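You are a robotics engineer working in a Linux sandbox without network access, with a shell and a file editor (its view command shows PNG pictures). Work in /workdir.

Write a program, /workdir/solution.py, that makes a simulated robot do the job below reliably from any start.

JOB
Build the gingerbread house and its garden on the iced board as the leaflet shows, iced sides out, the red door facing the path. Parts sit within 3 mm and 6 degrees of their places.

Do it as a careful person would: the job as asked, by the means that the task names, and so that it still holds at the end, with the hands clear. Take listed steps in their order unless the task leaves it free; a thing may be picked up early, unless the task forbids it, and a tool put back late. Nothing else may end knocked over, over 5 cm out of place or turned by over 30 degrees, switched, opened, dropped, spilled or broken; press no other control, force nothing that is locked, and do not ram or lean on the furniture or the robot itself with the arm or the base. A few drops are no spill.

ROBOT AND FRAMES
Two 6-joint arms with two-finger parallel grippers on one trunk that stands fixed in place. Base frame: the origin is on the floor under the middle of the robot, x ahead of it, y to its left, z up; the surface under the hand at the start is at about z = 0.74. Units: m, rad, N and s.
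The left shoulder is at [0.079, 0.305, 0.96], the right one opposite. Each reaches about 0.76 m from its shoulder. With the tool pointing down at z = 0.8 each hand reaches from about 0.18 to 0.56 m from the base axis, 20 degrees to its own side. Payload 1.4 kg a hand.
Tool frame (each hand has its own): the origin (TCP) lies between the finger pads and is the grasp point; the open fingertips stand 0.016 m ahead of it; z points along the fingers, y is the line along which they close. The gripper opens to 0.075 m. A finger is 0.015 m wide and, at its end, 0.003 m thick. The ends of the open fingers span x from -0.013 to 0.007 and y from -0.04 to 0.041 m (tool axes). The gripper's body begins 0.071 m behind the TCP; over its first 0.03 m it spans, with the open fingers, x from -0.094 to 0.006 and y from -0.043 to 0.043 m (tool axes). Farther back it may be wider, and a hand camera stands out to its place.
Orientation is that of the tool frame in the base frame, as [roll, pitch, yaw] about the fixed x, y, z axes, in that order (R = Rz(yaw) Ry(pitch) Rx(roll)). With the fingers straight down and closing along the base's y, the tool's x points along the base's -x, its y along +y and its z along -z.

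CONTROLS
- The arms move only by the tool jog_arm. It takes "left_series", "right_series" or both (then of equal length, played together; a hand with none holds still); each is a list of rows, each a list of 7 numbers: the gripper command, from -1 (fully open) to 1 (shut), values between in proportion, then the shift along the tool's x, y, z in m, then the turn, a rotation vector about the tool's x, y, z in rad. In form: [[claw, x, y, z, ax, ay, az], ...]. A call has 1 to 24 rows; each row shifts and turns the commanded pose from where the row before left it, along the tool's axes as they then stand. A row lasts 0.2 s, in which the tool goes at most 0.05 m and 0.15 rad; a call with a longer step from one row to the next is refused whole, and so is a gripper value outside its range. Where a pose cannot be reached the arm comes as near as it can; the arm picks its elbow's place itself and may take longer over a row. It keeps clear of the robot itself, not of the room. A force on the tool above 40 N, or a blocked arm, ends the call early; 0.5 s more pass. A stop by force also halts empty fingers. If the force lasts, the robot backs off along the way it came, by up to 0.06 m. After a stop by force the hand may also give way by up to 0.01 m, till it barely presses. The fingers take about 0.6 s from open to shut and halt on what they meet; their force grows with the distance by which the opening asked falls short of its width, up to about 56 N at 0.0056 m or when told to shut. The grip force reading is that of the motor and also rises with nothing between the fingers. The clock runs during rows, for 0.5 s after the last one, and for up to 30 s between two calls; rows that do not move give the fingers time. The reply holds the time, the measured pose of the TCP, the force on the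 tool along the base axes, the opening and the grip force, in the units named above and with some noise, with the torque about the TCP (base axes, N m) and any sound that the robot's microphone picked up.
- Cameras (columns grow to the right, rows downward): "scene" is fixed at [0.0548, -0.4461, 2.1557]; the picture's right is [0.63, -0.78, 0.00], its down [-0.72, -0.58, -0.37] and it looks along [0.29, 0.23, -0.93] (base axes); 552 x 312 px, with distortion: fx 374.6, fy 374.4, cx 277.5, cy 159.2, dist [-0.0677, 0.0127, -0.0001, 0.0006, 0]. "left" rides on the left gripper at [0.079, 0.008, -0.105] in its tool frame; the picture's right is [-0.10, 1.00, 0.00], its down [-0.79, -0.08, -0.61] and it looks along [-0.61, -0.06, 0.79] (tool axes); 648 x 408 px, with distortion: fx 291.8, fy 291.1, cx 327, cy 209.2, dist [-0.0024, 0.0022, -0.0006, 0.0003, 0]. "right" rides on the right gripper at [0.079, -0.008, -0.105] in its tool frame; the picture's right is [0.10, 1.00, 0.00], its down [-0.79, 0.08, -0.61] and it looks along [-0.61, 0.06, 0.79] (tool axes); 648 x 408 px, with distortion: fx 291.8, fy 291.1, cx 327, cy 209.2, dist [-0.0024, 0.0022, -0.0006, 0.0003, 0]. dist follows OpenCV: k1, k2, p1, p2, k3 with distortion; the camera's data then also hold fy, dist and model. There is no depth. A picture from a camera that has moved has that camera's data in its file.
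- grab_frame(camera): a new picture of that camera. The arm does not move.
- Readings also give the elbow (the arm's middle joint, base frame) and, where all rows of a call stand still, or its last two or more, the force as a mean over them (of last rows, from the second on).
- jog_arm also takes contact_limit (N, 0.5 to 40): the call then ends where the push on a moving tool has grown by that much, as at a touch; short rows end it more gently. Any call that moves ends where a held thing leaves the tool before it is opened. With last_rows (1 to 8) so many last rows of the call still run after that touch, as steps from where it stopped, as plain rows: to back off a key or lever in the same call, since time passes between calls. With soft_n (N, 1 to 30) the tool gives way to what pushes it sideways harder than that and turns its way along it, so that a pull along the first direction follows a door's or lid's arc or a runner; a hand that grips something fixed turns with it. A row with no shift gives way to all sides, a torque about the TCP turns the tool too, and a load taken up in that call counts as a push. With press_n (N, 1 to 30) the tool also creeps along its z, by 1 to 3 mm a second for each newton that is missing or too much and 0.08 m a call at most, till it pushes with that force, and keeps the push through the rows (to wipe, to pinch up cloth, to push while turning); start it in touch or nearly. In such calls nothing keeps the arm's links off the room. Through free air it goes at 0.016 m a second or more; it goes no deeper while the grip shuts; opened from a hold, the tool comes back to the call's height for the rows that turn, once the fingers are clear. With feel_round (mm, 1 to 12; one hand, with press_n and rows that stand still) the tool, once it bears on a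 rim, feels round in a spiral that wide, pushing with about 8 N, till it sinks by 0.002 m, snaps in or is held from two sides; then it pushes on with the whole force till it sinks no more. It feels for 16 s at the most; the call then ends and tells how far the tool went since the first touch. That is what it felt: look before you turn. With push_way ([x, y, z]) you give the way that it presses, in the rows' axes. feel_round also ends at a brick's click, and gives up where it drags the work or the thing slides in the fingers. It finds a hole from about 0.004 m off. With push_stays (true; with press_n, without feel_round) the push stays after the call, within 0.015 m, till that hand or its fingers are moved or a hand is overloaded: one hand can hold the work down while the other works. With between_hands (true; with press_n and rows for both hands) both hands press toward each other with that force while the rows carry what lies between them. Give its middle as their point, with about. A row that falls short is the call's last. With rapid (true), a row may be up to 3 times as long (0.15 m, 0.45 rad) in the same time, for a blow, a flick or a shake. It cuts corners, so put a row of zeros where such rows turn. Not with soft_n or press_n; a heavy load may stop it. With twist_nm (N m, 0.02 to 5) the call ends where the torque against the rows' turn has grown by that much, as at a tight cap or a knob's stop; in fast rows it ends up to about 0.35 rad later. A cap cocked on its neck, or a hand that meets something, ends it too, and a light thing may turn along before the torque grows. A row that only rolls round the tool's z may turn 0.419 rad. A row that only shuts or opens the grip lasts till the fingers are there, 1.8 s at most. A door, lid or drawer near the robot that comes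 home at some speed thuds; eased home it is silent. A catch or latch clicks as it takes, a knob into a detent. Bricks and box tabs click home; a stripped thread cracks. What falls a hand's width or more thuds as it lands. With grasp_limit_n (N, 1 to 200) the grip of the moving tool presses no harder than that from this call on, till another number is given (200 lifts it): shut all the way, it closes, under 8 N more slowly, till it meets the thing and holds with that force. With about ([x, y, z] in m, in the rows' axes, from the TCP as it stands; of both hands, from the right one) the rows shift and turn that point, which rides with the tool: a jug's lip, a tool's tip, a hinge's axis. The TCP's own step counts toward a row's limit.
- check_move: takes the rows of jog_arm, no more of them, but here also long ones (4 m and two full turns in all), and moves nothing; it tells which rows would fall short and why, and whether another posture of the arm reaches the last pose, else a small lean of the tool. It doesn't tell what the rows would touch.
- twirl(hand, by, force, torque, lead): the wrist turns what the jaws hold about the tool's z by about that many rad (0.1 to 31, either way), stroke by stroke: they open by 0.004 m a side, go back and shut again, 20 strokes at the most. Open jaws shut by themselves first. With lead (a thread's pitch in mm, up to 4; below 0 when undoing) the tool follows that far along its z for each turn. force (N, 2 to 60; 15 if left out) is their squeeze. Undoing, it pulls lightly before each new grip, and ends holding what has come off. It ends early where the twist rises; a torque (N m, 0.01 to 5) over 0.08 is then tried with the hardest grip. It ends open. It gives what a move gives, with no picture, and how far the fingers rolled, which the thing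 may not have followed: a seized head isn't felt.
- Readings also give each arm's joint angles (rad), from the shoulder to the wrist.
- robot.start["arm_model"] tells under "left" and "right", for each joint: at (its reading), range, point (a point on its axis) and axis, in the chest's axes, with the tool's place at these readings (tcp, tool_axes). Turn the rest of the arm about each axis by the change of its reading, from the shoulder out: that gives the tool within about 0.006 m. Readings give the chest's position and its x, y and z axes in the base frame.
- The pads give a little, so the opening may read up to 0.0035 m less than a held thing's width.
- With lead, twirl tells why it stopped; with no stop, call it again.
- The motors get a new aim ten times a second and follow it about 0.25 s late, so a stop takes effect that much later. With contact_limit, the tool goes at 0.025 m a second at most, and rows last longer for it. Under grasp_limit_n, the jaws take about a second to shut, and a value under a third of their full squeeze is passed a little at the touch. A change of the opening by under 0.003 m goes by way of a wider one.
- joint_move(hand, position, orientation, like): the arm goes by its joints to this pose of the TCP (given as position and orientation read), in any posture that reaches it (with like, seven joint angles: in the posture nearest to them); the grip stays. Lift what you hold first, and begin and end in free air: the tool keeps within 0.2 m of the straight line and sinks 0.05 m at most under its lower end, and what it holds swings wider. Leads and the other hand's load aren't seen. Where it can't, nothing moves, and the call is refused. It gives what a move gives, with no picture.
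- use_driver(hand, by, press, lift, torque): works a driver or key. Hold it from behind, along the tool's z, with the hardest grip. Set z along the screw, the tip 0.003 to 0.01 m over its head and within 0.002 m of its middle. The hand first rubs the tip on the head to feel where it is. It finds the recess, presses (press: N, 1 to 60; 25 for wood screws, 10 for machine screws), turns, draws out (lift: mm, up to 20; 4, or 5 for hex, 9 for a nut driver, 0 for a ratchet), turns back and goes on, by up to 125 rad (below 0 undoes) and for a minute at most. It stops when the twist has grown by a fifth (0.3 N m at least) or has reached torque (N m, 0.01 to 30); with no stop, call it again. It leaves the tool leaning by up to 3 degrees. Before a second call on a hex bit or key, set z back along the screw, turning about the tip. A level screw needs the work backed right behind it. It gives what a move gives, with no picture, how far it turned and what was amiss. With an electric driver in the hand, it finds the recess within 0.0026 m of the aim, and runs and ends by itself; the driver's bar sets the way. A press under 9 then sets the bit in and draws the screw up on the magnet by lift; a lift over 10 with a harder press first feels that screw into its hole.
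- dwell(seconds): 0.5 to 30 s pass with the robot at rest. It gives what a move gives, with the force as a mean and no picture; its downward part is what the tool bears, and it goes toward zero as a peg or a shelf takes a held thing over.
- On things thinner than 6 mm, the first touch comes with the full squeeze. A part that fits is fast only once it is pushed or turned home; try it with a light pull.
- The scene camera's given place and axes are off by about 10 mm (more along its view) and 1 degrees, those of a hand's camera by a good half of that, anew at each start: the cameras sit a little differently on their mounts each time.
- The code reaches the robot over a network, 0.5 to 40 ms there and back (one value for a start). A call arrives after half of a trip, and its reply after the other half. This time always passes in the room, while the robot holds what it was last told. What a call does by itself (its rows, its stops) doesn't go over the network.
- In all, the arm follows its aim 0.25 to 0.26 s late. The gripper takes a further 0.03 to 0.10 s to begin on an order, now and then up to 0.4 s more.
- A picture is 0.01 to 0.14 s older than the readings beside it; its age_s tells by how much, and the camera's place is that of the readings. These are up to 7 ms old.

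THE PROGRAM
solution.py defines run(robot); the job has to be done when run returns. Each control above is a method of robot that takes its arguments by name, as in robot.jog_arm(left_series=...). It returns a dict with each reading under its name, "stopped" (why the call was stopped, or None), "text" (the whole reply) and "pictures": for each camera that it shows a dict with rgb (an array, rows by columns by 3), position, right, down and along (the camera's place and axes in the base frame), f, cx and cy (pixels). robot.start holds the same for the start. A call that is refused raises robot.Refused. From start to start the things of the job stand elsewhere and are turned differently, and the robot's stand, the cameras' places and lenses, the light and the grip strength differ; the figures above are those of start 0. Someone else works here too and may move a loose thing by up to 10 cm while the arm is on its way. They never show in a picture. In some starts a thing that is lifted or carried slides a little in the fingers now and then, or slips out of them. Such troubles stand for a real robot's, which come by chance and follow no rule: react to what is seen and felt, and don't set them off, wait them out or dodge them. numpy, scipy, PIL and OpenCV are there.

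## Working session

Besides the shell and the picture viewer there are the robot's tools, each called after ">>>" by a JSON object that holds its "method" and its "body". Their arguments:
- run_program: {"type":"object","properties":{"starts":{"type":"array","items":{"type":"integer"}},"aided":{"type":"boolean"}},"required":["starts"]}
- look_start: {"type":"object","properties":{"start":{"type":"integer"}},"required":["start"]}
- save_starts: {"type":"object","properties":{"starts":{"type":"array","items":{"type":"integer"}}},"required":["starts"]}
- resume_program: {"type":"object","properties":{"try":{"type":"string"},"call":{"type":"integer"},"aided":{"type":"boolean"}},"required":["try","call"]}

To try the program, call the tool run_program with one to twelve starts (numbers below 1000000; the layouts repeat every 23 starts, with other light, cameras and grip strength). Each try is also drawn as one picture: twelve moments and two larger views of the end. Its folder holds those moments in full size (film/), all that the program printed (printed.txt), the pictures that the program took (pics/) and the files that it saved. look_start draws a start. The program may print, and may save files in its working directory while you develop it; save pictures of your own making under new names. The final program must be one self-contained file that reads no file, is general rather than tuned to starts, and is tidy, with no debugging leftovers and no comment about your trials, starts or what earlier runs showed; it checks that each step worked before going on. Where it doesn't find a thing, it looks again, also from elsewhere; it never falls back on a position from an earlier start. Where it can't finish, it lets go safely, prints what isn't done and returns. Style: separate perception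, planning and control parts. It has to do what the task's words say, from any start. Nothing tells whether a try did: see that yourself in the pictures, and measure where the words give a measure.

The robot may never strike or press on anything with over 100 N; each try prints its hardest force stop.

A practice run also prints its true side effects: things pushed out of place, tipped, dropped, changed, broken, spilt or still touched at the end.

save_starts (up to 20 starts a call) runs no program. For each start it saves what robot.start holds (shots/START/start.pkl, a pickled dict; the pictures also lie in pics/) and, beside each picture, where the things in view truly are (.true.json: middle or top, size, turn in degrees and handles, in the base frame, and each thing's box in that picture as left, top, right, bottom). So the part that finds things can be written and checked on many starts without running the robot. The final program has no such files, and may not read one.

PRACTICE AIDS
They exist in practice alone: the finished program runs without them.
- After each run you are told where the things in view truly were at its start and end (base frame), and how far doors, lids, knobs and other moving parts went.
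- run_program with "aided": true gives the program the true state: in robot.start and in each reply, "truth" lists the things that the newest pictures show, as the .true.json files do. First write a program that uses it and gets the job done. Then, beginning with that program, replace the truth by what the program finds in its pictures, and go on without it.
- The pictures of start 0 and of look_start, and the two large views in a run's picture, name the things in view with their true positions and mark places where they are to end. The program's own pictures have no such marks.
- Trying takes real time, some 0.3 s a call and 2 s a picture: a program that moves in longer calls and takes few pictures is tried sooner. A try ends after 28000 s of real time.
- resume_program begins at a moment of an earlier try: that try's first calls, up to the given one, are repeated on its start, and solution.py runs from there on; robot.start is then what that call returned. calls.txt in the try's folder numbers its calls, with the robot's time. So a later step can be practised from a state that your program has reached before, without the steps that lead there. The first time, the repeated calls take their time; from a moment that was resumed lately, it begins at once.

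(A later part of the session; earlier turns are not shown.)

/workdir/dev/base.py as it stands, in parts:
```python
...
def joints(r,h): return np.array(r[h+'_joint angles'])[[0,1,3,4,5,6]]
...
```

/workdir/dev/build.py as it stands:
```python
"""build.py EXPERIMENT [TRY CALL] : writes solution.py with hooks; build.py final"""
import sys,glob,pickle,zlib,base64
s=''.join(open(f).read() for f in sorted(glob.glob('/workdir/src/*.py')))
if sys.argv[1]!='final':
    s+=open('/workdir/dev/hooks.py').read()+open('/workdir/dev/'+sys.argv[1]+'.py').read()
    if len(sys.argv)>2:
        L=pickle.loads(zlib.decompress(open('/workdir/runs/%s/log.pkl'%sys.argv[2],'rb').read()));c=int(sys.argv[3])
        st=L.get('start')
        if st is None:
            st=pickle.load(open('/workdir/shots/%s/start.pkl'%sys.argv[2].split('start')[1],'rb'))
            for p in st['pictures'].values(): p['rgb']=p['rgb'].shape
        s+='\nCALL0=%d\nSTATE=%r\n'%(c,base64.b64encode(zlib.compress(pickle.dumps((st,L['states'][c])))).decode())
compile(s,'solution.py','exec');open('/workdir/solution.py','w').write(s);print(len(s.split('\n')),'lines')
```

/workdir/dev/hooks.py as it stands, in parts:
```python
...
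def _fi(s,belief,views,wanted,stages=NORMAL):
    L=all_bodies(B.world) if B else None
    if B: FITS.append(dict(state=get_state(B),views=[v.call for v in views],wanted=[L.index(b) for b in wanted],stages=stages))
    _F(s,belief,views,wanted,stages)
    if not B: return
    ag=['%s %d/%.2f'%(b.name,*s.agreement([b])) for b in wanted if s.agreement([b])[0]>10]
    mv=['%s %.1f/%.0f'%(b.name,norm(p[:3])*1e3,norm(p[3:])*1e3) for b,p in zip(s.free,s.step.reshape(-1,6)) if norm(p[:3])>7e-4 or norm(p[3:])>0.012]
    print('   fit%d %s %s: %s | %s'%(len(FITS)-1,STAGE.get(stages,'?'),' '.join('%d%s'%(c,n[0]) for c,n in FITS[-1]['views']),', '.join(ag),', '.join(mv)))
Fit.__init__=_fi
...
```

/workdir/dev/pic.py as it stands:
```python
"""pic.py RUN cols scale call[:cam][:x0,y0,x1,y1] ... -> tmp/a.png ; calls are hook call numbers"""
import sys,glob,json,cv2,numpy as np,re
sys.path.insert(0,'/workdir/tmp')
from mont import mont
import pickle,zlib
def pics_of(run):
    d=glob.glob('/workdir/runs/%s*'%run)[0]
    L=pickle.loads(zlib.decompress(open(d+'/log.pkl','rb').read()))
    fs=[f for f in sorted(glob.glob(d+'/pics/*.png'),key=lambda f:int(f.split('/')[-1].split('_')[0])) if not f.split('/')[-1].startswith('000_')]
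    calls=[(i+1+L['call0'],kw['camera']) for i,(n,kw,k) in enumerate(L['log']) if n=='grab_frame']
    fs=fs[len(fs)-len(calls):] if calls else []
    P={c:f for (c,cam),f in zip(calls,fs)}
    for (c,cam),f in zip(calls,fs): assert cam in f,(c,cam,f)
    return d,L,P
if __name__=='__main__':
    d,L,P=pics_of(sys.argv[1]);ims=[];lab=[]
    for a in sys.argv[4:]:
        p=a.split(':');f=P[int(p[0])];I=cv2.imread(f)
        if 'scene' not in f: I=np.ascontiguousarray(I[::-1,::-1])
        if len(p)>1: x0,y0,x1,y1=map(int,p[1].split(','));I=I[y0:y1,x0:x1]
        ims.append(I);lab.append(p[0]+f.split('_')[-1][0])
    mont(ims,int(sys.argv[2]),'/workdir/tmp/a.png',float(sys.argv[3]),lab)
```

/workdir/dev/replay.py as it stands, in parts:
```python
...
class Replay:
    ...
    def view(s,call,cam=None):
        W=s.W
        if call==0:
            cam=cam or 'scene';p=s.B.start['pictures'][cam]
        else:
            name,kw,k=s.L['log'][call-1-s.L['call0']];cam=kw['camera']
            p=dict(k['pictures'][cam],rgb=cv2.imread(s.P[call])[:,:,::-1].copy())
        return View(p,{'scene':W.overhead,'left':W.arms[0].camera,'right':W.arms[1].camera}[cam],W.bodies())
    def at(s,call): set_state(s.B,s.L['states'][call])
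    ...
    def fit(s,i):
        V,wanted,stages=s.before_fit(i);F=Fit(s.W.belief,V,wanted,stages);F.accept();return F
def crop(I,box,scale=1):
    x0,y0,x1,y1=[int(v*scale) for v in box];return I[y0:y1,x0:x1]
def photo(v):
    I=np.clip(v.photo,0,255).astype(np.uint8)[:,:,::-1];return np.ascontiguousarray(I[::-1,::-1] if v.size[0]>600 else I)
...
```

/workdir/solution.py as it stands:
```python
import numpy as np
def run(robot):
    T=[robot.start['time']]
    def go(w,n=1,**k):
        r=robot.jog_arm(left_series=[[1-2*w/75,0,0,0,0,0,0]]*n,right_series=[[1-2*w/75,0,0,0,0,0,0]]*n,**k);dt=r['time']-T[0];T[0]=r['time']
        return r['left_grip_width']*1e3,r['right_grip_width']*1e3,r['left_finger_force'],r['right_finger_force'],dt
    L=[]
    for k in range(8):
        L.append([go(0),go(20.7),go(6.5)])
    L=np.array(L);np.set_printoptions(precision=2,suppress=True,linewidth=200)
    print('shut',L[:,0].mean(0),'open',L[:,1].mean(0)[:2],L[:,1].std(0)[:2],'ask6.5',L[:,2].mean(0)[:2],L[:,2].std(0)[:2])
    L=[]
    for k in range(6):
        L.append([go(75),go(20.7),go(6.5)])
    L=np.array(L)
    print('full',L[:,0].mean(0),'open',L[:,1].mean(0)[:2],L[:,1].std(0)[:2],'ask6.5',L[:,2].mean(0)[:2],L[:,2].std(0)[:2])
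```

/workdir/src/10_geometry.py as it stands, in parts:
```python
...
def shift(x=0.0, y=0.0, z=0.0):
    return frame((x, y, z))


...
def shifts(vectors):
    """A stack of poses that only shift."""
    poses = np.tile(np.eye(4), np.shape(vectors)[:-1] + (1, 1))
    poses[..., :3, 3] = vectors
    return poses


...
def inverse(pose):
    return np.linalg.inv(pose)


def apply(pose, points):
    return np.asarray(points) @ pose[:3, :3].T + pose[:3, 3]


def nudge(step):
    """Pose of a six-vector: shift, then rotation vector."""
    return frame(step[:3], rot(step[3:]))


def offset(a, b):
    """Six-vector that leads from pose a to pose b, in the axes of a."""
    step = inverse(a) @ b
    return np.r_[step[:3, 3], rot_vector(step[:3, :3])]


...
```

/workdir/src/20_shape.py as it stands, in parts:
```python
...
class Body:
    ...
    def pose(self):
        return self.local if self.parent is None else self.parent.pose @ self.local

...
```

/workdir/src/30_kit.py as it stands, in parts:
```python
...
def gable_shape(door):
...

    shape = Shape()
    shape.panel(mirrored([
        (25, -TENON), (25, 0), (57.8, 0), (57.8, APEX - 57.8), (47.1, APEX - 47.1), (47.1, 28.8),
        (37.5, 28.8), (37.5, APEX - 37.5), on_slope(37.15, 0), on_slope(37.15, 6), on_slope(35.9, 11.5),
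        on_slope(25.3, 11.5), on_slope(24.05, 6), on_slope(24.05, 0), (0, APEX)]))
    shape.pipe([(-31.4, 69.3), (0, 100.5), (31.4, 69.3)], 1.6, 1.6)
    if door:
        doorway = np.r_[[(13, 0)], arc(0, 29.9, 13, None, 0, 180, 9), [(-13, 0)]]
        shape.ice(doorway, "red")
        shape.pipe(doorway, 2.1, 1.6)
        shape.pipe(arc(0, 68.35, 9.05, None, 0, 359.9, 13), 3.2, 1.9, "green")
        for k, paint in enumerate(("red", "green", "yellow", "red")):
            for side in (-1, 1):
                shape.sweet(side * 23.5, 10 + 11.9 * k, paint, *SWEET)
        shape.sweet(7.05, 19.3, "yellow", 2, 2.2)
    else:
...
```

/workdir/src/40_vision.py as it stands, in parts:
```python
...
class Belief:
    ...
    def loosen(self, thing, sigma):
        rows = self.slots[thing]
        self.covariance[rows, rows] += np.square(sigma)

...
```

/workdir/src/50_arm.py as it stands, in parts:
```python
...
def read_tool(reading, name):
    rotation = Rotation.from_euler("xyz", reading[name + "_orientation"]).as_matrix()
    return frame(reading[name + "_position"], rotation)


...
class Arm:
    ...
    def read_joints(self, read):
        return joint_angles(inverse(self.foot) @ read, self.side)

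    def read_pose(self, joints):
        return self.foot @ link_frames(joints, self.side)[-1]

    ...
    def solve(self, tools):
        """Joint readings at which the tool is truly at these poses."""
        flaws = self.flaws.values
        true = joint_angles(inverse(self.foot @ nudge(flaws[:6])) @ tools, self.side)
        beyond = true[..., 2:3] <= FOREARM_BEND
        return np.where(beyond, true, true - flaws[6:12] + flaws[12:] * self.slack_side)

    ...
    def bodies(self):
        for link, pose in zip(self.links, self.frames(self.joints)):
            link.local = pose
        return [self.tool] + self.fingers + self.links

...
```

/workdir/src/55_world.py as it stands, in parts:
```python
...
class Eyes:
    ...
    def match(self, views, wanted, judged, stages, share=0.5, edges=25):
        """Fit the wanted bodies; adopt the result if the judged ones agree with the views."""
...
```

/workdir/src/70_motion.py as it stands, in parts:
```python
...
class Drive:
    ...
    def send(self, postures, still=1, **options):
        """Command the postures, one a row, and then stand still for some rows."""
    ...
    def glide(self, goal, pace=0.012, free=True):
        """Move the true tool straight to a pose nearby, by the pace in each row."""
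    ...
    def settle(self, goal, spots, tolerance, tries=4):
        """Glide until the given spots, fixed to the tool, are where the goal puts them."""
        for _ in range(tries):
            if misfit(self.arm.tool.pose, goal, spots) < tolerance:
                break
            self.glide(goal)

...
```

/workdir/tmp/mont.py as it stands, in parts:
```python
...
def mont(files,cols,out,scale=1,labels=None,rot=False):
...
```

View /workdir/tmp/a.png

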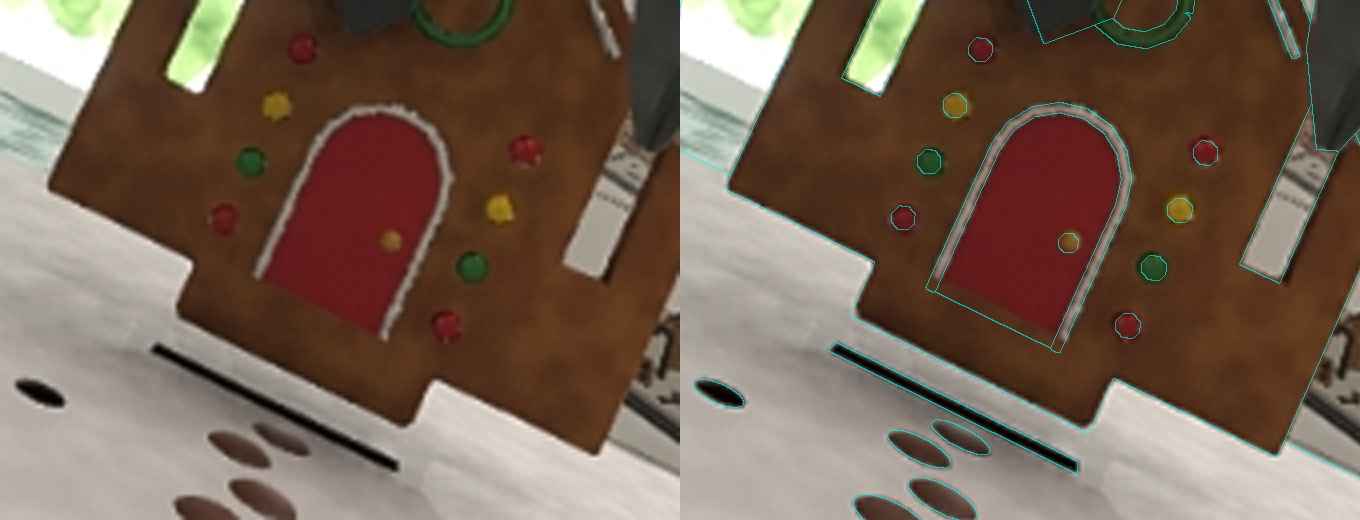

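```bash
cd /workdir && cat > tmp/t.py <<'E'
exec(open('/workdir/dev/replay.py').read())
R=Replay('025');F=R.fit(5);v=F.views[1].but(bodies=R.W.bodies())
def st(I,lo,hi): return np.clip((I.astype(float)-lo)*255/(hi-lo),0,255).astype(np.uint8)
a=cv2.resize(st(crop(photo(v),(130,230,430,400)),130,225),None,fx=2.2,fy=2.2,interpolation=cv2.INTER_CUBIC)
v=F.views[0]
b=cv2.resize(st(crop(photo(v),(150,240,550,408)),150,250),None,fx=1.7,fy=1.7,interpolation=cv2.INTER_CUBIC)
I=cv2.imread('runs/008_start2/pics/009_left.png')[::-1,::-1]
c=cv2.resize(st(I[200:400,230:450],170,255),None,fx=2.5,fy=2.5,interpolation=cv2.INTER_CUBIC)
I=cv2.imread('runs/008_start2/pics/057_right.png')[::-1,::-1]
d=cv2.resize(st(I[230:400,130:430],130,225),None,fx=2.2,fy=2.2,interpolation=cv2.INTER_CUBIC)
mont([a,b,c,d],2,'tmp/a.png')
E
python3 tmp/t.py
```

```text
(no output)
```

View /workdir/tmp/a.png

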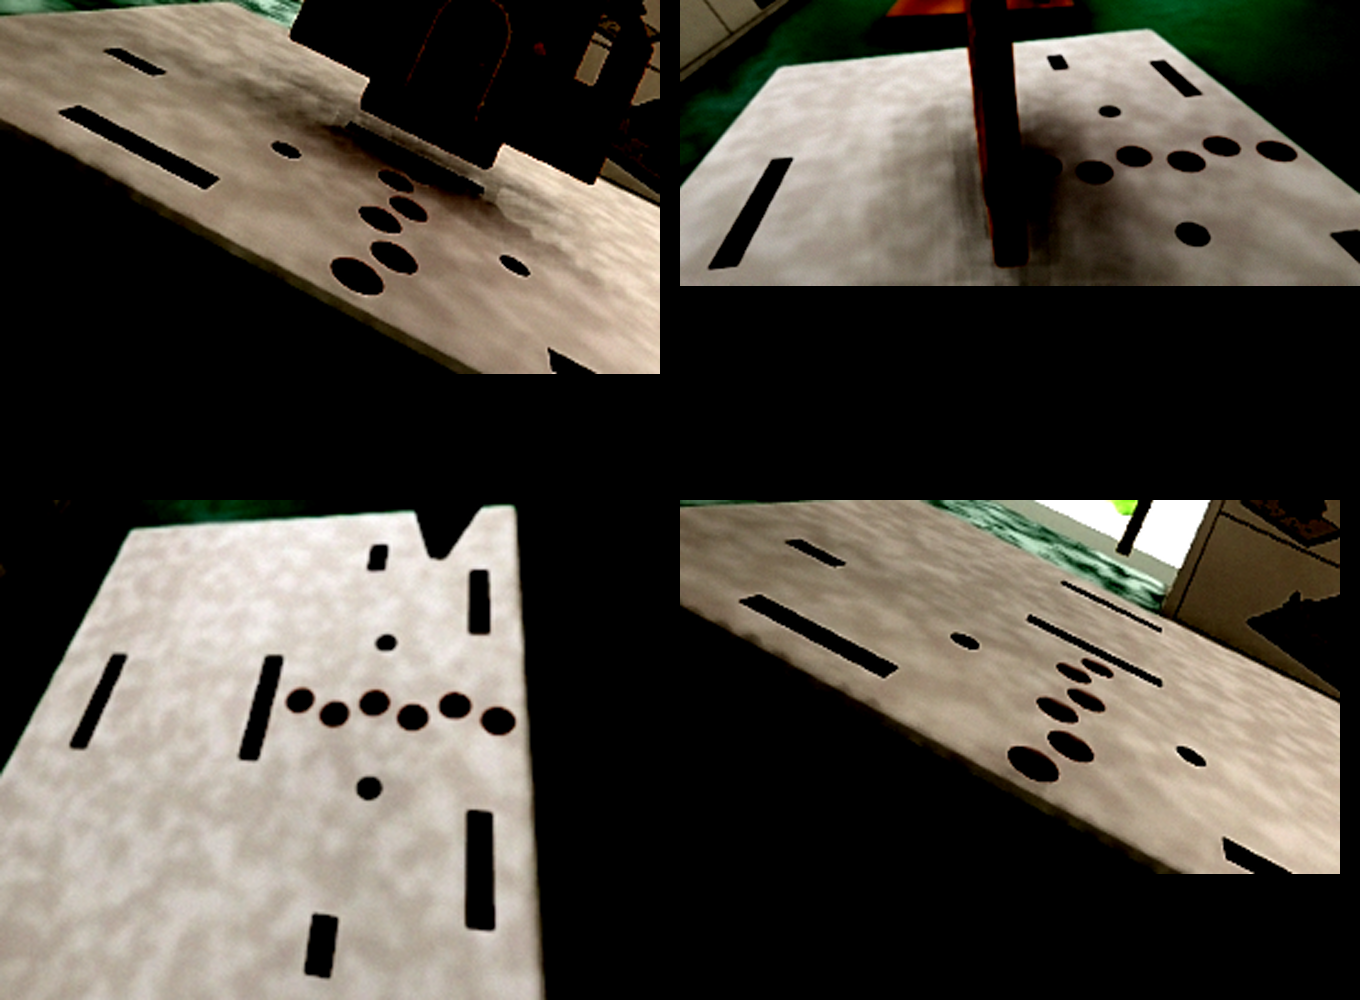

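```bash
cd /workdir && sed -i 's/doorway = np.r_\[\[(13, 0)\], arc(0, 29.9, 13, None, 0, 180, 9), \[(-13, 0)\]\]/doorway = np.r_[[(13, 3.5)], arc(0, 29.9, 13, None, 0, 180, 9), [(-13, 3.5)]]/' src/30_kit.py && cat > dev/x3.py <<'E'
def main(B):
    global VERBOSE
    VERBOSE=False
    W=B.world;pl=W.places[1];p=W.pieces[0];arm=W.arms[0];D=B.drives[arm]
    spots=np.array([(-.025,0,-.011),(.025,0,-.011),(0,0,0.03)])
    def look():
        W.belief.loosen(p,(0.0005,0.0002,0.0005,0.005,0.02,0.005))
        B.eyes.match([B.eyes.view(a) for a in W.arms],W.on(W.board)+[p],[p],FINE)
    def off():
        ref=W.board.pose@pl.pose@shift(z=-0.0113);return offset(ref@shift(z=0.0113),p.pose@shift(z=-0.0113))*1e3
    def force(): return np.array(SPY.log[-1][2]['left_force'])
    for dx,dy in [(0,0),(0,1),(0,-1),(1.2,0),(-1.2,0),(0,2),(0,-2),(2.2,0),(-2.2,0),(0,0)]:
        goal=W.board.pose@pl.pose@shift(dx*MM,dy*MM,0)
        D.settle(goal@shift(z=0.018)@inverse(p.local),apply(p.local,spots),0.0005,2)
        a=off()
        D.glide(goal@shift(z=0.005)@inverse(p.local),0.003,False);f=force();sq=arm.squeeze;b=off();l0=p.local.copy()
        look();c=off()
        print('aim',dx,dy,'hover',a[:3],'kin',b[:3],'seen',c,'F',f,'sq',sq,'slip',offset(l0,p.local)*1e3)
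        D.glide(shift(z=0.010-c[2]*MM)@arm.tool.pose,0.004,False)
E
sed -i "s/    print('   fit%d %s/    if VERBOSE: print('   fit%d %s/" dev/hooks.py; python3 dev/build.py x3 025_start2 38
```

```text
1906 lines
```

>>> {"method": "resume_program", "body": {"try": "025_start2", "call": 38, "aided": true}}

```text
start 2: the program ran to its end; ended at 136 s after 60 calls; force stops 0; side effects: gb front is still touched; picture: runs/026_start2/film.png
truly, at the start (base frame, m): gingerbread door gable middle [0.514, 0.335, 0.806], turned -79.0 degrees; gingerbread window gable middle [0.542, 0.195, 0.806], turned -79.0 degrees; gingerbread side wall middle [0.408, 0.313, 0.775], turned -79.0 degrees; gingerbread side wall middle [0.436, 0.174, 0.775], turned -79.0 degrees; gingerbread roof panel middle [0.461, 0.324, 0.79], turned -79.0 degrees; gingerbread roof panel middle [0.489, 0.185, 0.79], turned -79.0 degrees; peppermint stick middle [0.53, -0.442, 0.771], turned -8.0 degrees; tall gingerbread tree middle [0.49, -0.358, 0.791], turned -98.0 degrees; small gingerbread tree middle [0.481, -0.432, 0.781], turned -98.0 degrees; gingerbread fence middle [0.437, -0.349, 0.769], turned -98.0 degrees; gingerbread fence middle [0.427, -0.427, 0.769], turned -98.0 degrees; candy cane middle [0.418, -0.491, 0.784], turned -98.0 degrees; candy cane middle [0.47, -0.508, 0.784], turned -98.0 degrees; wall panel rack middle [0.475, 0.254, 0.749], turned -79.0 degrees; garden piece rack middle [0.478, -0.435, 0.755], turned -98.0 degrees
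truly, at the end (base frame, m): gingerbread door gable middle [0.5, -0.099, 0.833], turned -90.0 degrees; gingerbread window gable middle [0.542, 0.195, 0.806], turned -79.0 degrees; gingerbread side wall middle [0.408, 0.313, 0.775], turned -79.0 degrees; gingerbread side wall middle [0.436, 0.174, 0.775], turned -79.0 degrees; gingerbread roof panel middle [0.461, 0.324, 0.79], turned -79.0 degrees; gingerbread roof panel middle [0.489, 0.185, 0.79], turned -79.0 degrees; peppermint stick middle [0.53, -0.442, 0.771], turned -8.0 degrees; tall gingerbread tree middle [0.49, -0.358, 0.791], turned -98.0 degrees; small gingerbread tree middle [0.481, -0.432, 0.781], turned -98.0 degrees; gingerbread fence middle [0.437, -0.349, 0.769], turned -98.0 degrees; gingerbread fence middle [0.427, -0.427, 0.769], turned -98.0 degrees; candy cane middle [0.418, -0.491, 0.784], turned -98.0 degrees; candy cane middle [0.47, -0.508, 0.784], turned -98.0 degrees; iced house board middle [0.505, -0.1, 0.753], turned -90.0 degrees; wall panel rack middle [0.475, 0.254, 0.749], turned -79.0 degrees; garden piece rack middle [0.478, -0.435, 0.755], turned -98.0 degrees
aim 0 0 hover [0.17 1.12 7.61] kin [-0.59 -0.38 -7.19] seen [ 0.07  0.43 -7.46 -3.37  2.34  2.75] F [ 2.  -1.   0.6] sq 5.1 slip [ 0.25 -0.02 -0.69  0.   -1.81 -1.09]
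aim 0 1 hover [0.65 1.82 6.14] kin [ 2.44  0.87 -2.11] seen [ 1.1   2.23 -0.35 -2.2  -0.26  3.63] F [ 1.2 -0.7  3.6] sq 4.5 slip [-0.4  -0.17  1.03 -1.34  9.33 -1.12]
aim 0 -1 hover [-2.31 -1.51  0.98] kin [-0.32 -0.82 -6.45] seen [-0.54 -0.49 -6.61  1.18  3.43  0.35] F [ 0.6 -0.5 -0.5] sq 5.4 slip [-0.17  0.05  0.29  0.35 -0.85 -0.39]
aim 1.2 0 hover [-1.29 -2.76  1.11] kin [  0.32  -1.12 -10.7 ] seen [  0.3   -0.57 -10.77  -3.22   4.61   2.58] F [ 1.  -0.3  1. ] sq 5.2 slip [-0.06  0.09  0.1   0.99 -1.18  0.43]
aim -1.2 0 hover [-2.46 -2.22  2.07] kin [-0.38 -1.09 -9.11] seen [-0.75 -0.4  -8.81 -0.64 -7.77 -2.72] F [-0.4  0.  -0.4] sq 5.6 slip [ 0.25 -0.03  0.51 -0.56 -7.93  0.7 ]
aim 0 2 hover [-2.11  0.03  0.87] kin [-1.02 -0.16 -6.27] seen [-0.74  0.35 -6.13 -3.25 -2.71 -1.24] F [-0.7  0.3 -0.4] sq 5.5 slip [ 0.28  0.01  0.22 -0.14 -4.91  0.35]
aim 0 -2 hover [ 0.41 -0.03 10.11] kin [-0.79 -0.92 -7.3 ] seen [ 0.02 -0.43 -7.14  7.64 -3.38  0.46] F [-3.2  1.2 -0.3] sq 5.4 slip [ 0.37  0.06  0.05  0.93 -5.52 -0.36]
aim 2.2 0 hover [ 3.12  2.19 10.84] kin [ 3.84  1.51 -0.09] seen [ 3.1   2.42  0.02  8.1  -1.31  0.62] F [0.8 0.2 2.7] sq 5.2 slip [-0.13 -0.16 -0.01 -1.8   3.37 -0.43]
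aim -2.2 0 hover [-2.56 -0.61  7.25] kin [-1.45  0.54 -1.11] seen [-1.33  0.76 -1.02  6.38  0.39 -0.4 ] F [-1.5  0.3  1.7] sq 5.1 slip [-0.1  -0.01 -0.03 -0.18  2.42  0.53]
aim 0 0 hover [-0.4   0.23  6.35] kin [-0.53 -1.08 -8.98] seen [-0.71 -0.44 -9.81 -0.17 -1.63  2.46] F [ 1.1 -0.8 -0.4] sq 5.4 slip [ 0.08  0.05  0.01  0.7  -2.53 -0.65]
== call 98 t=136 real=146 end; pictures 20
left flaws [  0.9  -2.    1.    3.1 -26.3  -1.5   0.3  20.8  12.9 -29.3  12.8  83.7   2.6   0.3   0.5   0.2  -0.5  -0.2] droop [  0.  -12.3  14.  -16.2  -3.   -4.4]
right flaws [  0.2   3.2  -0.3  -1.  -18.1   8.3   2.   10.8   4.7 -27.   50.9  40.2   1.9   0.3   0.1   0.5   1.7  -0.1] droop [ 0.9  0.6 -1.3  0.2  3.3 -1.5]
```

```bash
cd /workdir && cat > dev/x3.py <<'E'
def main(B):
    global VERBOSE
    VERBOSE=False
    W=B.world;pl=W.places[1];p=W.pieces[0];arm=W.arms[0];D=B.drives[arm]
    D.glide(shift(z=0.025)@arm.tool.pose);q0=arm.joints.copy();T0_=arm.tool.pose
    rng=np.random.default_rng(0)
    def trial(name,amps,signs=np.ones(6),n=7):
        E=[];X=[];t=SPY.t
        for k in range(n):
            q=arm.solve(shifts(rng.normal(0,0.002,3))@T0_)
            D.send(q+np.outer(amps,FRICTION*signs))
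            E.append((q-arm.joints)*1e3);X.append((arm.read_pose(arm.joints)[:3,3]-arm.read_pose(q)[:3,3])*1e3)
        E=np.array(E);X=np.array(X)
        print(name,'%.1fs'%((SPY.t-t)/n),'lag',E.mean(0),'sd',E.std(0),'tcp sd',X.std(0))
    alt=lambda a:a*(-1.0)**np.arange(len(a))
    trial('plain',np.zeros(2))
    trial('fast 2.5..0.5 x12',np.r_[alt(np.linspace(2.5,0.5,12)),0])
    trial('fast 4..0.5 x22',np.r_[alt(np.linspace(4,0.5,22)),0])
    trial('slow 1.8..0.6 x11',np.r_[np.repeat(alt(np.linspace(1.8,0.6,11)),2),0])
    trial('slow 1.5..0.7 x5',np.r_[np.repeat(alt(np.linspace(1.5,0.7,5)),2),0])
    trial('fast 2.5..0.5 x12 +-',np.r_[alt(np.linspace(2.5,0.5,12)),0],np.array([1,1,-1,1,-1,1]))
    trial('slow 1.8..0.6 x11 +-',np.r_[np.repeat(alt(np.linspace(1.8,0.6,11)),2),0],np.array([1,1,-1,1,-1,1]))
E
python3 dev/build.py x3 025_start2 38
```

```text
1909 lines
```

>>> {"method": "resume_program", "body": {"try": "025_start2", "call": 38, "aided": true}}

```text
start 2: the program ran to its end; ended at 308 s after 64 calls; force stops 0; side effects: gb front is still touched; picture: runs/027_start2/film.png
truly, at the start (base frame, m): gingerbread door gable middle [0.514, 0.335, 0.806], turned -79.0 degrees; gingerbread window gable middle [0.542, 0.195, 0.806], turned -79.0 degrees; gingerbread side wall middle [0.408, 0.313, 0.775], turned -79.0 degrees; gingerbread side wall middle [0.436, 0.174, 0.775], turned -79.0 degrees; gingerbread roof panel middle [0.461, 0.324, 0.79], turned -79.0 degrees; gingerbread roof panel middle [0.489, 0.185, 0.79], turned -79.0 degrees; peppermint stick middle [0.53, -0.442, 0.771], turned -8.0 degrees; tall gingerbread tree middle [0.49, -0.358, 0.791], turned -98.0 degrees; small gingerbread tree middle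 [0.481, -0.432, 0.781], turned -98.0 degrees; gingerbread fence middle [0.437, -0.349, 0.769], turned -98.0 degrees; gingerbread fence middle [0.427, -0.427, 0.769], turned -98.0 degrees; candy cane middle [0.418, -0.491, 0.784], turned -98.0 degrees; candy cane middle [0.47, -0.508, 0.784], turned -98.0 degrees; wall panel rack middle [0.475, 0.254, 0.749], turned -79.0 degrees; garden piece rack middle [0.478, -0.435, 0.755], turned -98.0 degrees
truly, at the end (base frame, m): gingerbread door gable middle [0.5, -0.099, 0.853], turned -90.0 degrees; gingerbread window gable middle [0.542, 0.195, 0.806], turned -79.0 degrees; gingerbread side wall middle [0.408, 0.313, 0.775], turned -79.0 degrees; gingerbread side wall middle [0.436, 0.174, 0.775], turned -79.0 degrees; gingerbread roof panel middle [0.461, 0.324, 0.79], turned -79.0 degrees; gingerbread roof panel middle [0.489, 0.185, 0.79], turned -79.0 degrees; peppermint stick middle [0.53, -0.442, 0.771], turned -8.0 degrees; tall gingerbread tree middle [0.49, -0.358, 0.791], turned -98.0 degrees; small gingerbread tree middle [0.481, -0.432, 0.781], turned -98.0 degrees; gingerbread fence middle [0.437, -0.349, 0.769], turned -98.0 degrees; gingerbread fence middle [0.427, -0.427, 0.769], turned -98.0 degrees; candy cane middle [0.418, -0.491, 0.784], turned -98.0 degrees; candy cane middle [0.47, -0.508, 0.784], turned -98.0 degrees; iced house board middle [0.505, -0.1, 0.753], turned -90.0 degrees; wall panel rack middle [0.475, 0.254, 0.749], turned -79.0 degrees; garden piece rack middle [0.478, -0.435, 0.755], turned -98.0 degrees
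plain 1.1s lag [ 1.06 -4.73 -4.39 -2.9   0.43  1.19] sd [ 2.37  8.7  12.72 11.68  2.03  4.03] tcp sd [0.49 1.33 5.09]
fast 2.5..0.5 x12 4.4s lag [ 0.76 -7.94  2.2  -4.38 -3.29 -1.6 ] sd [ 0.99  5.   11.14  7.33  1.71  1.29] tcp sd [1.27 0.77 2.88]
fast 4..0.5 x22 10.1s lag [-0.32 -6.16  2.05 -5.52 -2.66 -1.79] sd [ 0.91  2.41 12.5   9.08  2.22  2.88] tcp sd [0.98 0.52 3.  ]
slow 1.8..0.6 x11 6.3s lag [-0.74 -3.84 -8.75 -0.84 -3.82 -3.73] sd [ 0.85  5.53 11.42  8.63  0.99  3.08] tcp sd [1.02 0.62 3.46]
slow 1.5..0.7 x5 3.0s lag [-0.79 -6.4  -7.61 -0.35 -5.97 -3.99] sd [ 1.21  5.54 10.99  8.68  1.4   1.46] tcp sd [0.54 0.96 2.82]
fast 2.5..0.5 x12 +- 3.4s lag [ -0.55  -4.19 -10.66   1.97  -3.9   -2.04] sd [1.19 4.59 7.9  6.38 1.82 1.75] tcp sd [0.64 0.47 2.52]
slow 1.8..0.6 x11 +- 5.4s lag [ -0.77   0.25 -12.62   2.29  -3.62  -3.73] sd [1.6  3.38 6.26 5.7  1.97 1.75] tcp sd [0.57 0.97 2.44]
== call 102 t=308 real=371 end; pictures 0
left flaws [  1.   -1.8   0.2   3.4 -25.   -1.    0.2  18.8  11.2 -26.8  12.2  83.1   2.8   0.    0.3   0.   -0.5  -0.3] droop [ 0.  -0.9 -1.5 -2.2 -0.4 -2. ]
right flaws [ -0.2   3.2  -0.1  -1.4 -18.2   9.    2.2  12.3   2.8 -27.4  50.2  39.9   3.   -0.1   0.1   0.5   1.6   0. ] droop [ 0.9  0.6 -1.3  0.2  3.3 -1.5]
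```

```bash
cd /workdir && cat > tmp/t.py <<'E'
exec(open('/workdir/dev/replay.py').read())
np.set_printoptions(precision=1,suppress=True,linewidth=190)
R=Replay('027');R0=Replay('025');R0.at(38);arm=R0.W.arms[0];cmd=R0.B.drives[arm].command.copy();q0=arm.joints
print(q0)
for i,(n,kw,k) in enumerate(R.L['log']):
    for row in kw['left_series']: cmd=cmd@nudge(np.array(row[1:]))
    qc=arm.read_joints(cmd);qr=arm.read_joints(read_tool(k,'left'));qj=np.delete(np.array(k['left_joint angles']),2)
    if len(kw['left_series'])>1: print(i,len(kw['left_series']),'%.1f'%k['time'],(qc-q0)*1e3,(qc-qr)*1e3,(qj-qr)*1e3,np.array(k['left_force']),(read_tool(k,'left')[:3,3]-cmd[:3,3])*1e3)
print(k['text'])
E
python3 tmp/t.py | cut -c1-220
```

```text
[ 0.6  1.   0.9  0.7  0.9 -0.9]
0 5 73.0 [ -5.4 -30.  -88.3  98.1  -2.6  -7.3] [ -1.4 -28.4  -5.9   2.5   0.7  -4.3] [-0.1  0.6 -0.3  1.   1.7  0.6] [ 0.   0.2 -1.2] [ -3.2   0.9 -17.7]
1 3 74.2 [ -3.1  -0.7 -88.1 101.9  -1.1  -0.9] [  0.2  -2.4   6.4 -11.1   1.    2.2] [-0.7 -1.8  2.8 -0.5  0.6  0.8] [-1.6  0.3 -0.6] [-0.9  0.6 -0. ]
2 3 75.3 [ -1.3   2.  -90.8 101.1  -0.7   0.6] [  0.9   1.1   2.1 -10.3   0.8   2.4] [ 0.1 -0.9  1.2  1.1  0.  -0.5] [-1.   0.5 -1. ] [-1.   1.2  0.5]
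3 3 76.5 [ -7.2   7.3 -92.7 102.5  -4.1  -7.3] [-3.5  7.4 -2.2 -6.5 -3.1 -5. ] [-0.4  0.1 -1.3  1.5 -0.6 -0.1] [0.  0.8 0.8] [-2.2 -0.5  2.6]
4 3 77.6 [  1.5 -13.6 -58.1  82.3   0.6   3.9] [  2.6 -10.5   5.6 -12.3   2.2   5.2] [ 0.   2.1 -2.1  1.9  0.1 -1. ] [ 0.8 -1.  -0.3] [-0.9  2.2 -4.9]
5 3 78.8 [  5.  -27.2 -22.1  59.3   1.1   4.9] [  4.3 -22.2   4.3 -10.9   3.3   6. ] [ 0.2  0.  -2.3  1.3  0.6 -0.2] [ 2.7 -2.2 -1. ] [ -1.3   3.4 -11.6]
6 3 79.9 [  4.4  -7.7 -66.5  85.7   0.1   2.3] [  3.   -2.7 -29.1  15.4   0.5   2. ] [-0.5  2.  -5.4  3.2 -1.2 -1.7] [-1.5  0.  -0.3] [-1.8  3.2 -9.9]
7 3 81.0 [ -2.3  -4.6 -74.9  95.3  -3.6  -5.9] [ -0.1  -3.8 -17.9  15.3  -1.7  -4.5] [ 0.2 -0.2  0.3 -1.4  0.4  0. ] [-0.8  1.3 -1. ] [-0.9  0.7 -6.9]
8 19 85.4 [  -2.4   18.8 -122.8  117.8   -1.8   -2. ] [ 1.4 -1.8 -0.9 -6.2 -0.8 -0.6] [-0.3  0.5 -0.9  0.6  1.4  0. ] [ 0.   0.9 -1.3] [-0.8  1.6 -1.8]
9 19 89.8 [ -5.2   8.1 -93.9 100.4  -2.6  -3.5] [ -0.3 -11.9   5.1  -6.5  -3.4  -1.5] [-1.2  0.9 -1.8  1.6 -0.4 -0.4] [-1.1 -0.2 -1.3] [-0.9  0.9 -5.7]
10 19 94.1 [  0.1 -10.8 -64.8  87.1  -0.4   2.5] [  2.1 -13.8   8.3  -4.9  -5.1  -0.4] [ 0.   1.  -0.6  0.5 -1.3 -0.3] [-0.6 -0.3  0.1] [ 1.   1.7 -5.7]
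11 19 98.5 [  2.1 -13.3 -57.3  82.4  -0.9   1.4] [  0.7  -2.8 -22.6   6.7  -1.5  -2.3] [-0.5 -1.6  0.9 -0.1  1.9  1. ] [ 1.6 -0.3 -1.9] [-3.   2.6 -8.7]
12 19 102.8 [  0.6   2.2 -91.  103.6  -2.3  -3.6] [  1.1  -8.3  15.7 -17.9  -2.2  -1.4] [-0.5  0.5 -1.1  1.1  0.5 -0.1] [ 0.5 -0.4 -0.1] [-0.3  1.3 -1. ]
13 19 107.2 [  2.3 -10.1 -71.2  93.4  -0.5   0.9] [ 1.2 -3.   5.3 -5.5 -4.3 -0.6] [-0.1  1.1 -1.2 -0.4 -0.3  1.2] [-2.2  1.8 -0.7] [ 0.7  1.1 -0.6]
14 19 111.5 [   2.8   24.4 -142.4  131.    -1.7   -0.5] [ -0.9 -14.    4.4   3.5  -5.6  -4.4] [ 1.2 -1.4  3.1 -1.  -0.5  0.8] [ 4.5 -2.3 -1.2] [ 0.5 -0.1 -6.5]
15 24 116.9 [ -2.3   1.4 -89.5 108.2  -2.4  -8. ] [ -1.6 -13.7 -16.6   1.  -10.2  -5.2] [-0.4 -1.1  2.2 -0.7 -0.2 -1.5] [ 3.6 -1.8  0. ] [ -3.7   3.  -13.7]
16 21 121.6 [  -2.8    8.5 -102.8  111.    -4.5   -7.4] [ -1.   -6.4 -15.3   1.3  -3.2   0.2] [-0.2 -0.9  2.7 -3.2 -0.3  1.3] [ 2.4 -0.8  0.2] [-3.1  1.9 -8.8]
17 24 127.0 [ -6.4 -23.8 -55.4  98.4  -1.   -6.1] [ -0.7 -11.9 -14.8   5.1  -9.1  -7. ] [-0.4 -0.2 -0.1  1.2 -0.7 -2.2] [ 3.8 -2.6  0.2] [ -2.3   2.5 -11.7]
18 21 131.7 [ -6.9 -17.1 -67.8 100.7  -3.   -5.5] [  0.8  -7.9  13.3 -13.7   1.7   3.1] [-0.4 -0.8  0.3 -0.9  1.2  0.2] [-2.1  0.1 -2. ] [-0.3  0.5 -1. ]
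19 24 137.1 [-10.5   3.4 -94.3 112.7  -2.7 -10.3] [  0.2 -23.1  13.6 -10.5  -7.5  -2.7] [-0.4 -1.5  2.1 -2.7  0.7  1.2] [-2.7  2.  -0.3] [-0.3  1.6 -9.7]
20 21 141.8 [ -11.    10.5 -107.6  115.5   -4.8   -9.6] [ -0.  -10.   25.5 -23.5  -1.2  -2.9] [-0.  -0.5  1.4 -0.5 -0.   0.4] [ 2.9 -1.5  0.3] [-0.3  0.3  0.9]
21 24 147.2 [ -0.3 -24.1 -44.2  83.2   2.1   0.9] [  0.8 -15.9 -18.4   7.1  -9.1  -7.5] [ 0.   0.2  2.  -2.6  1.3  1.3] [ 0.1  0.4 -0.6] [ -2.5   3.7 -15. ]
22 21 151.9 [ -0.8 -17.4 -56.4  85.4   0.    1.5] [ 1.  -3.5  1.1 -2.8 -2.8 -0.6] [-0.3  0.9 -1.2  1.3 -0.4  0.5] [-0.5  1.4 -0.8] [ 0.1  1.1 -2. ]
23 24 157.3 [  3.7 -27.3 -36.3  79.3   1.6  -0.1] [ -0.4 -19.9  -3.5  -2.8  -7.2  -7.4] [ 0.9  1.4 -0.9  2.4  0.7 -1.6] [-1.5  0.8 -0.5] [ -2.3   2.4 -12.9]
24 21 162.0 [  3.2 -20.8 -48.4  81.4  -0.5   0.5] [-1.1 -6.5  0.4 -3.6 -2.8 -6.9] [ 0.7  2.3 -3.9  2.4 -1.9 -1.7] [ 0.7  0.1 -0.2] [-1.4  0.5 -3.9]
25 24 167.4 [ 19.4  56.8 -81.9 127.4  21.3  22.3] [ 3.2 30.2 -8.9 15.3 -0.8 -1.6] [-1.3  0.4 -0.8  1.4 -0.6 -0.3] [ 1.7 -0.6 -0.2] [ 5.1 -1.2 14.8]
26 22 172.3 [   4.7   14.2 -105.9  103.4   -0.1    1. ] [-1.7 -6.7 -6.9  4.9 -5.9 -2.5] [-0.5  0.1  0.3  1.  -0.4 -0.8] [ 1.  -0.3 -0.8] [-1.   0.5 -6.1]
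27 24 177.7 [  1.7  -8.  -82.9 104.5   3.    3.2] [  0.  -11.3  -4.7   2.5 -11.8  -9.7] [-0.7  0.7 -2.5  1.5 -0.3 -0.3] [-2.5  1.2 -2.4] [-0.3  2.1 -8.4]
28 21 182.4 [  1.2  -1.  -96.  107.2   0.9   3.9] [-0.2 -2.2 -3.8 -1.2 -4.3 -2.9] [-0.5 -1.2  2.4 -2.9  0.2  0.9] [ 0.7  0.  -0.5] [-0.8  1.1 -2.9]
29 24 187.8 [  0.1  -1.1 -56.7  91.4   3.7   3.8] [ 0.9 -1.8 -4.   1.1  0.4 -2. ] [-0.3 -3.8  5.9 -4.8  0.2  1.8] [-3.2  1.8 -1.2] [-0.5  0.8 -2.2]
30 2 188.7 [ -3.2 -10.7 -62.1  86.   -1.1  -1. ] [ -1.2  -7.3 -11.9   2.6  -4.9  -7.6] [ 0.   0.4 -1.6  1.2 -0.3 -0.9] [-1.9  0.8 -1.7] [-2.6  1.6 -8.1]
31 24 194.1 [ -7.3  17.2 -98.4 120.1   0.1  -4.4] [  1.7  14.7 -33.6  11.6   0.6   1.7] [-0.  -2.5  3.1 -3.   1.   1.8] [-1.2  1.2 -0.7] [-2.5  2.7 -1.9]
32 2 195.2 [ -10.6    7.6 -103.8  114.7   -4.7   -9.2] [ -2.1   7.8 -27.   12.7  -4.8  -6.5] [-0.5  0.2 -1.   1.6  0.4  0.4] [0.2 0.5 0. ] [-2.7  1.  -3.9]
33 24 200.5 [  4.9 -19.6 -28.9  79.2   5.6   8.2] [-0.1  8.2 -0.6  0.4  1.2  1.6] [ 0.  -1.3  1.6 -1.3 -0.9  1. ] [-4.3  1.1 -0.7] [ 0.5 -0.5  4.4]
34 2 201.4 [  1.6 -29.2 -34.3  73.8   0.8   3.4] [-0.4 -1.6 -2.8 -2.  -2.2 -2.8] [ 1.   0.5  0.8 -0.3  0.5 -0.5] [ 1.4 -0.4  0.8] [-1.   0.7 -2.2]
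35 24 206.8 [   2.7   22.9 -118.5  129.5    2.9    3. ] [ 2.7  8.8 -4.6  1.7  2.2  5.1] [-1.1 -0.2 -0.8  1.7 -0.3 -0.2] [-2.9  1.2 -1. ] [1.1 0.9 3.7]
36 2 207.7 [  -0.6   13.3 -123.9  124.1   -1.9   -1.8] [ 0.2 -1.6 -3.5 -4.9 -2.8  1.7] [-0.2  1.  -1.3  2.5 -0.5 -0.8] [-1.6  0.3 -1.3] [-1.2  1.5 -2.7]
37 24 213.1 [  5.   -5.  -58.3  93.9   5.6   9. ] [  0.4  -0.4 -17.5  14.2  -0.4   0.4] [ 0.3  1.5 -1.9  0.8 -0.5 -0.9] [ 1.4 -1.2 -0.6] [-0.6  0.8 -4.9]
38 2 214.0 [  1.7 -14.6 -63.7  88.5   0.8   4.2] [ -1.2  -9.6 -21.4   4.5  -4.9  -5.3] [ 0.  -0.1 -2.4  1.6 -0.3 -1.9] [-0.7  1.2 -1.2] [ -4.1   2.6 -12.4]
39 24 219.4 [ -2.5  -5.7 -51.6  95.4  -0.3  -3.9] [ 2.6  5.1 -7.7 14.1  0.7 -0.4] [-0.9  0.7 -0.9  1.2 -0.5 -0.9] [ 0.1 -0.2 -0.5] [2.3 0.1 1.5]
40 2 220.3 [ -5.8 -15.3 -57.   90.   -5.1  -8.7] [-1.  -6.9 -3.8 -1.3 -3.5 -5. ] [ 0.7 -1.6  1.4  0.2  0.1 -0.6] [-1.3  1.6 -0.8] [-1.7  0.9 -5.4]
41 24 225.7 [  2.9   2.5 -56.7  86.1   4.9   6.6] [  1.3   3.7  11.3 -13.9   1.9   5.8] [-0.7  0.1  1.3 -1.5  0.5  1.8] [ 1.6 -0.8 -0.4] [0.5 0.4 4.8]
42 2 226.7 [ -0.4  -7.1 -62.1  80.7   0.1   1.8] [  0.5  -7.7   9.2 -17.5  -3.8  -0.7] [-0.1 -1.6  4.5 -3.7 -0.4  0.2] [0.  0.2 0.1] [-1.4  1.9 -2.9]
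43 12 229.6 [  0.6 -22.1 -46.9  81.8  -1.8  -0.9] [ -1.2  -3.4 -26.4  13.7  -8.7  -6.6] [-0.9  1.7 -5.3  2.4  0.6  0. ] [ 0.1  0.1 -0.4] [ -2.6   2.3 -10.1]
44 12 232.7 [   2.    18.1 -131.8  127.5   -2.4   -2.1] [ -2.5   2.7 -12.9   2.5  -7.3  -3.5] [ 0.4  0.6 -0.9 -0.5  0.5  1.2] [-2.3  1.5 -0.1] [-2.   0.8 -3. ]
45 12 235.6 [ -1.9 -15.9 -50.8  82.9  -3.9  -5.9] [ -2.  -13.7  13.6 -14.5  -4.3  -4.3] [-1.1 -0.8  2.7 -2.8  2.1  0.3] [-3.2  1.8 -1.8] [-1.5  0.3 -4.6]
46 12 238.6 [ -1.1 -13.8 -65.9  92.9  -0.8  -0.3] [ 0.  -9.1 -6.1 -3.8 -5.5 -2.5] [ 0.1  1.7 -6.   2.8 -1.2 -1.5] [ 1.1  0.2 -0.7] [-2.   2.3 -7.8]
47 12 241.5 [ -1.4   3.9 -80.5  89.2  -1.2   0.4] [-0.7 -2.8 -5.5  2.  -5.4 -4.1] [-0.4  0.3 -0.8  0.4 -0.8  1.2] [-1.7  1.4 -0.8] [-0.7  0.9 -3.6]
48 12 244.4 [ -1.3 -23.  -48.4  83.8  -1.2  -0.2] [ -0.6 -13.3  -9.9   5.9  -5.   -5.1] [-0.4 -2.3  2.8 -2.3 -0.3  0.8] [ 2.4 -0.3 -1.5] [ -1.7   1.5 -10.6]
49 12 247.4 [  1.1   2.  -94.4 103.6  -0.    2.4] [ 1.4 -5.2 -6.2 -8.4 -5.5 -1.9] [-0.7  1.7 -3.5  1.5 -0.   0.4] [-1.3  1.1 -0.9] [-1.9  3.2 -6. ]
50 14 250.7 [  2.6 -13.6 -63.1  86.8   0.2   3.8] [-0.4 -5.5 -6.9  0.  -5.6 -3.1] [-0.1  2.  -2.5  0.7  1.6  0.8] [ 0.5 -0.7 -0.6] [-1.3  1.6 -5.8]
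51 14 254.1 [  4.4 -30.7 -20.9  63.   -0.5   2.2] [-0.2 -8.5  0.4 -5.8 -0.6 -0.7] [ 0.3 -1.8  2.6 -2.2  0.4 -0.2] [ 1.  -0.5 -0.6] [-1.6  1.  -5.1]
52 14 257.4 [  2.4  -1.  -83.5  98.1  -1.1  -1.2] [ -0.9  -4.3 -26.7  14.9  -4.8  -3.9] [-0.4  0.7 -2.   1.3 -1.2 -0. ] [ 3.5 -0.2 -0.9] [ -2.6   1.9 -10.4]
53 14 260.8 [   2.    10.5 -115.4  117.6   -1.4   -0.2] [ -2.   -4.  -11.8   4.6  -6.3  -4.9] [-1.1 -0.5  1.9 -0.5  0.5  0. ] [ 0.5  1.2 -0.7] [-1.9  0.8 -6.2]
54 14 264.1 [ -2.4   0.  -93.7 109.7  -4.   -6. ] [  0.2  -5.6 -10.1   2.6  -3.8   0.1] [ 0.6  1.3 -3.2  3.4  0.6 -0.2] [ 2.4 -1.3 -0.3] [-1.3  1.7 -6.6]
55 14 267.5 [ -7.5   1.2 -86.9 102.2  -3.1  -5.7] [-2.1 -7.7 -5.3 -4.8 -3.8 -0.9] [-0.7  0.1  0.9 -0.4  1.8  0.5] [ 1.7 -0.3 -1.2] [-2.8  1.  -6.7]
56 14 270.9 [  0.2 -18.  -43.3  72.7   0.3   2.6] [  1.6   6.4 -14.2   2.2  -2.4  -1. ] [ 0.4  0.4 -3.7  2.9 -0.2 -0.9] [ 0.3 -0.1  0.5] [-1.   2.2 -1.2]
57 24 276.2 [  2.7 -20.7 -40.1  72.9  -0.6   0.8] [ -1.    3.8 -18.9   5.6  -6.9  -6.2] [ 1.3  4.4 -9.6  6.1 -0.8 -2.3] [-1.9  1.7 -1.7] [-2.2  1.9 -4.2]
58 24 281.6 [  7.8  -8.3 -69.9  88.3   0.3   4.3] [ 1.8 -5.4 -8.9 -0.2 -0.3 -2.7] [ 0.  -0.1  1.2 -0.9 -0.1 -1.3] [-2.3  0.8 -1.1] [-1.5  2.2 -6. ]
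59 24 286.9 [ -2.5  -7.  -71.1  94.6  -3.5  -7. ] [-2.3  3.4 -9.1 -4.2 -2.5 -0.9] [-0.9  0.4  0.2 -0.3 -0.6 -0.2] [-0.3 -0.4 -0.4] [-2.8  0.7 -1.7]
60 24 292.3 [ -9.8   0.1 -94.1 111.5  -4.2  -8.3] [ -1.1  -4.  -13.4   9.2  -3.8  -4.2] [-0.4 -0.1 -0.1 -0.8 -1.1 -0.3] [ 3.5 -1.5  0.1] [-1.3  0.6 -6.2]
61 24 297.6 [ -2.2 -37.9 -15.3  65.8  -0.8  -0.1] [-3.2  3.  -0.9 -6.3 -3.6 -4.2] [-0.   0.8 -4.3  3.4  0.6 -1.4] [ 3.3 -1.2 -0.5] [-2.1 -0.3  0.6]
62 24 303.0 [  0.4  -0.3 -86.5 101.7  -2.8  -3.9] [  0.7   0.4 -19.4   2.7  -2.8  -2.3] [-0.7  0.7 -3.7  2.5  0.4 -0.8] [-0.5 -0.1 -0.8] [-2.6  2.7 -6.2]
63 24 308.4 [  1.7   4.7 -78.1  86.2  -1.   -0.4] [ -0.3   0.6 -17.6   9.2  -5.4  -5.6] [ 0.9  2.9 -6.3  5.5 -0.9 -2.5] [ 0.8 -1.1  0. ] [-1.4  1.5 -5.1]
time: 308.4
left_position: [0.504, -0.0798, 0.8664]
left_orientation: [3.115, 0.786, 1.503]
left_force: [0.8, -1.1, 0.0]
left_wrist_torque: [0.0, -0.02, -0.02]
left_grip_width: 0.007
left_finger_force: 4.6
left_joint angles: [0.583, 1.038, 0.0, 0.826, 0.796, 0.923, -0.883]
left_elbow: [0.2679, 0.1657, 1.0954]
right_position: [0.4028, -0.0866, 0.827]
right_orientation: [-2.604, 0.834, -2.618]
right_force: [0.3, 1.0, 0.8]
right_wrist_torque: [0.03, -0.02, 0.0]
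right_grip_width: 0.0748
right_finger_force: 0.0
right_joint angles: [0.817, 0.419, 0.0, 2.234, -0.185, 2.309, 0.264]
right_elbow: [0.1481, -0.2063, 1.1992]
left joints allow a turn about the tool's z of: [1.047, -0.698]
chest position: [0.0001, -0.0002, 0.96]
chest axes: [[1.0, 0.0, 0.0], [0.0, 1.0, 0.0], [0.0, 0.0, 1.0]]
```

```bash
cd /workdir && cat > dev/x3.py <<'E'
def main(B):
    global VERBOSE
    VERBOSE=False
    W=B.world;arm=W.arms[0];D=B.drives[arm]
    D.glide(shift(z=0.035)@arm.tool.pose);q0=arm.joints.copy()
    for way,n in (((0,0,0,1.5,0,0),30),((0,0,1.5,0,0,0),30),((0,-1,2.1,-1.1,0,0),36),((0.7,0,0,0,0,0),24)):
        D.send([q0])
        for k in range(1,n+1): D.send([q0+np.array(way)*k*1e-3],still=0)
E
python3 dev/build.py x3 025_start2 38
```

```text
1895 lines
```

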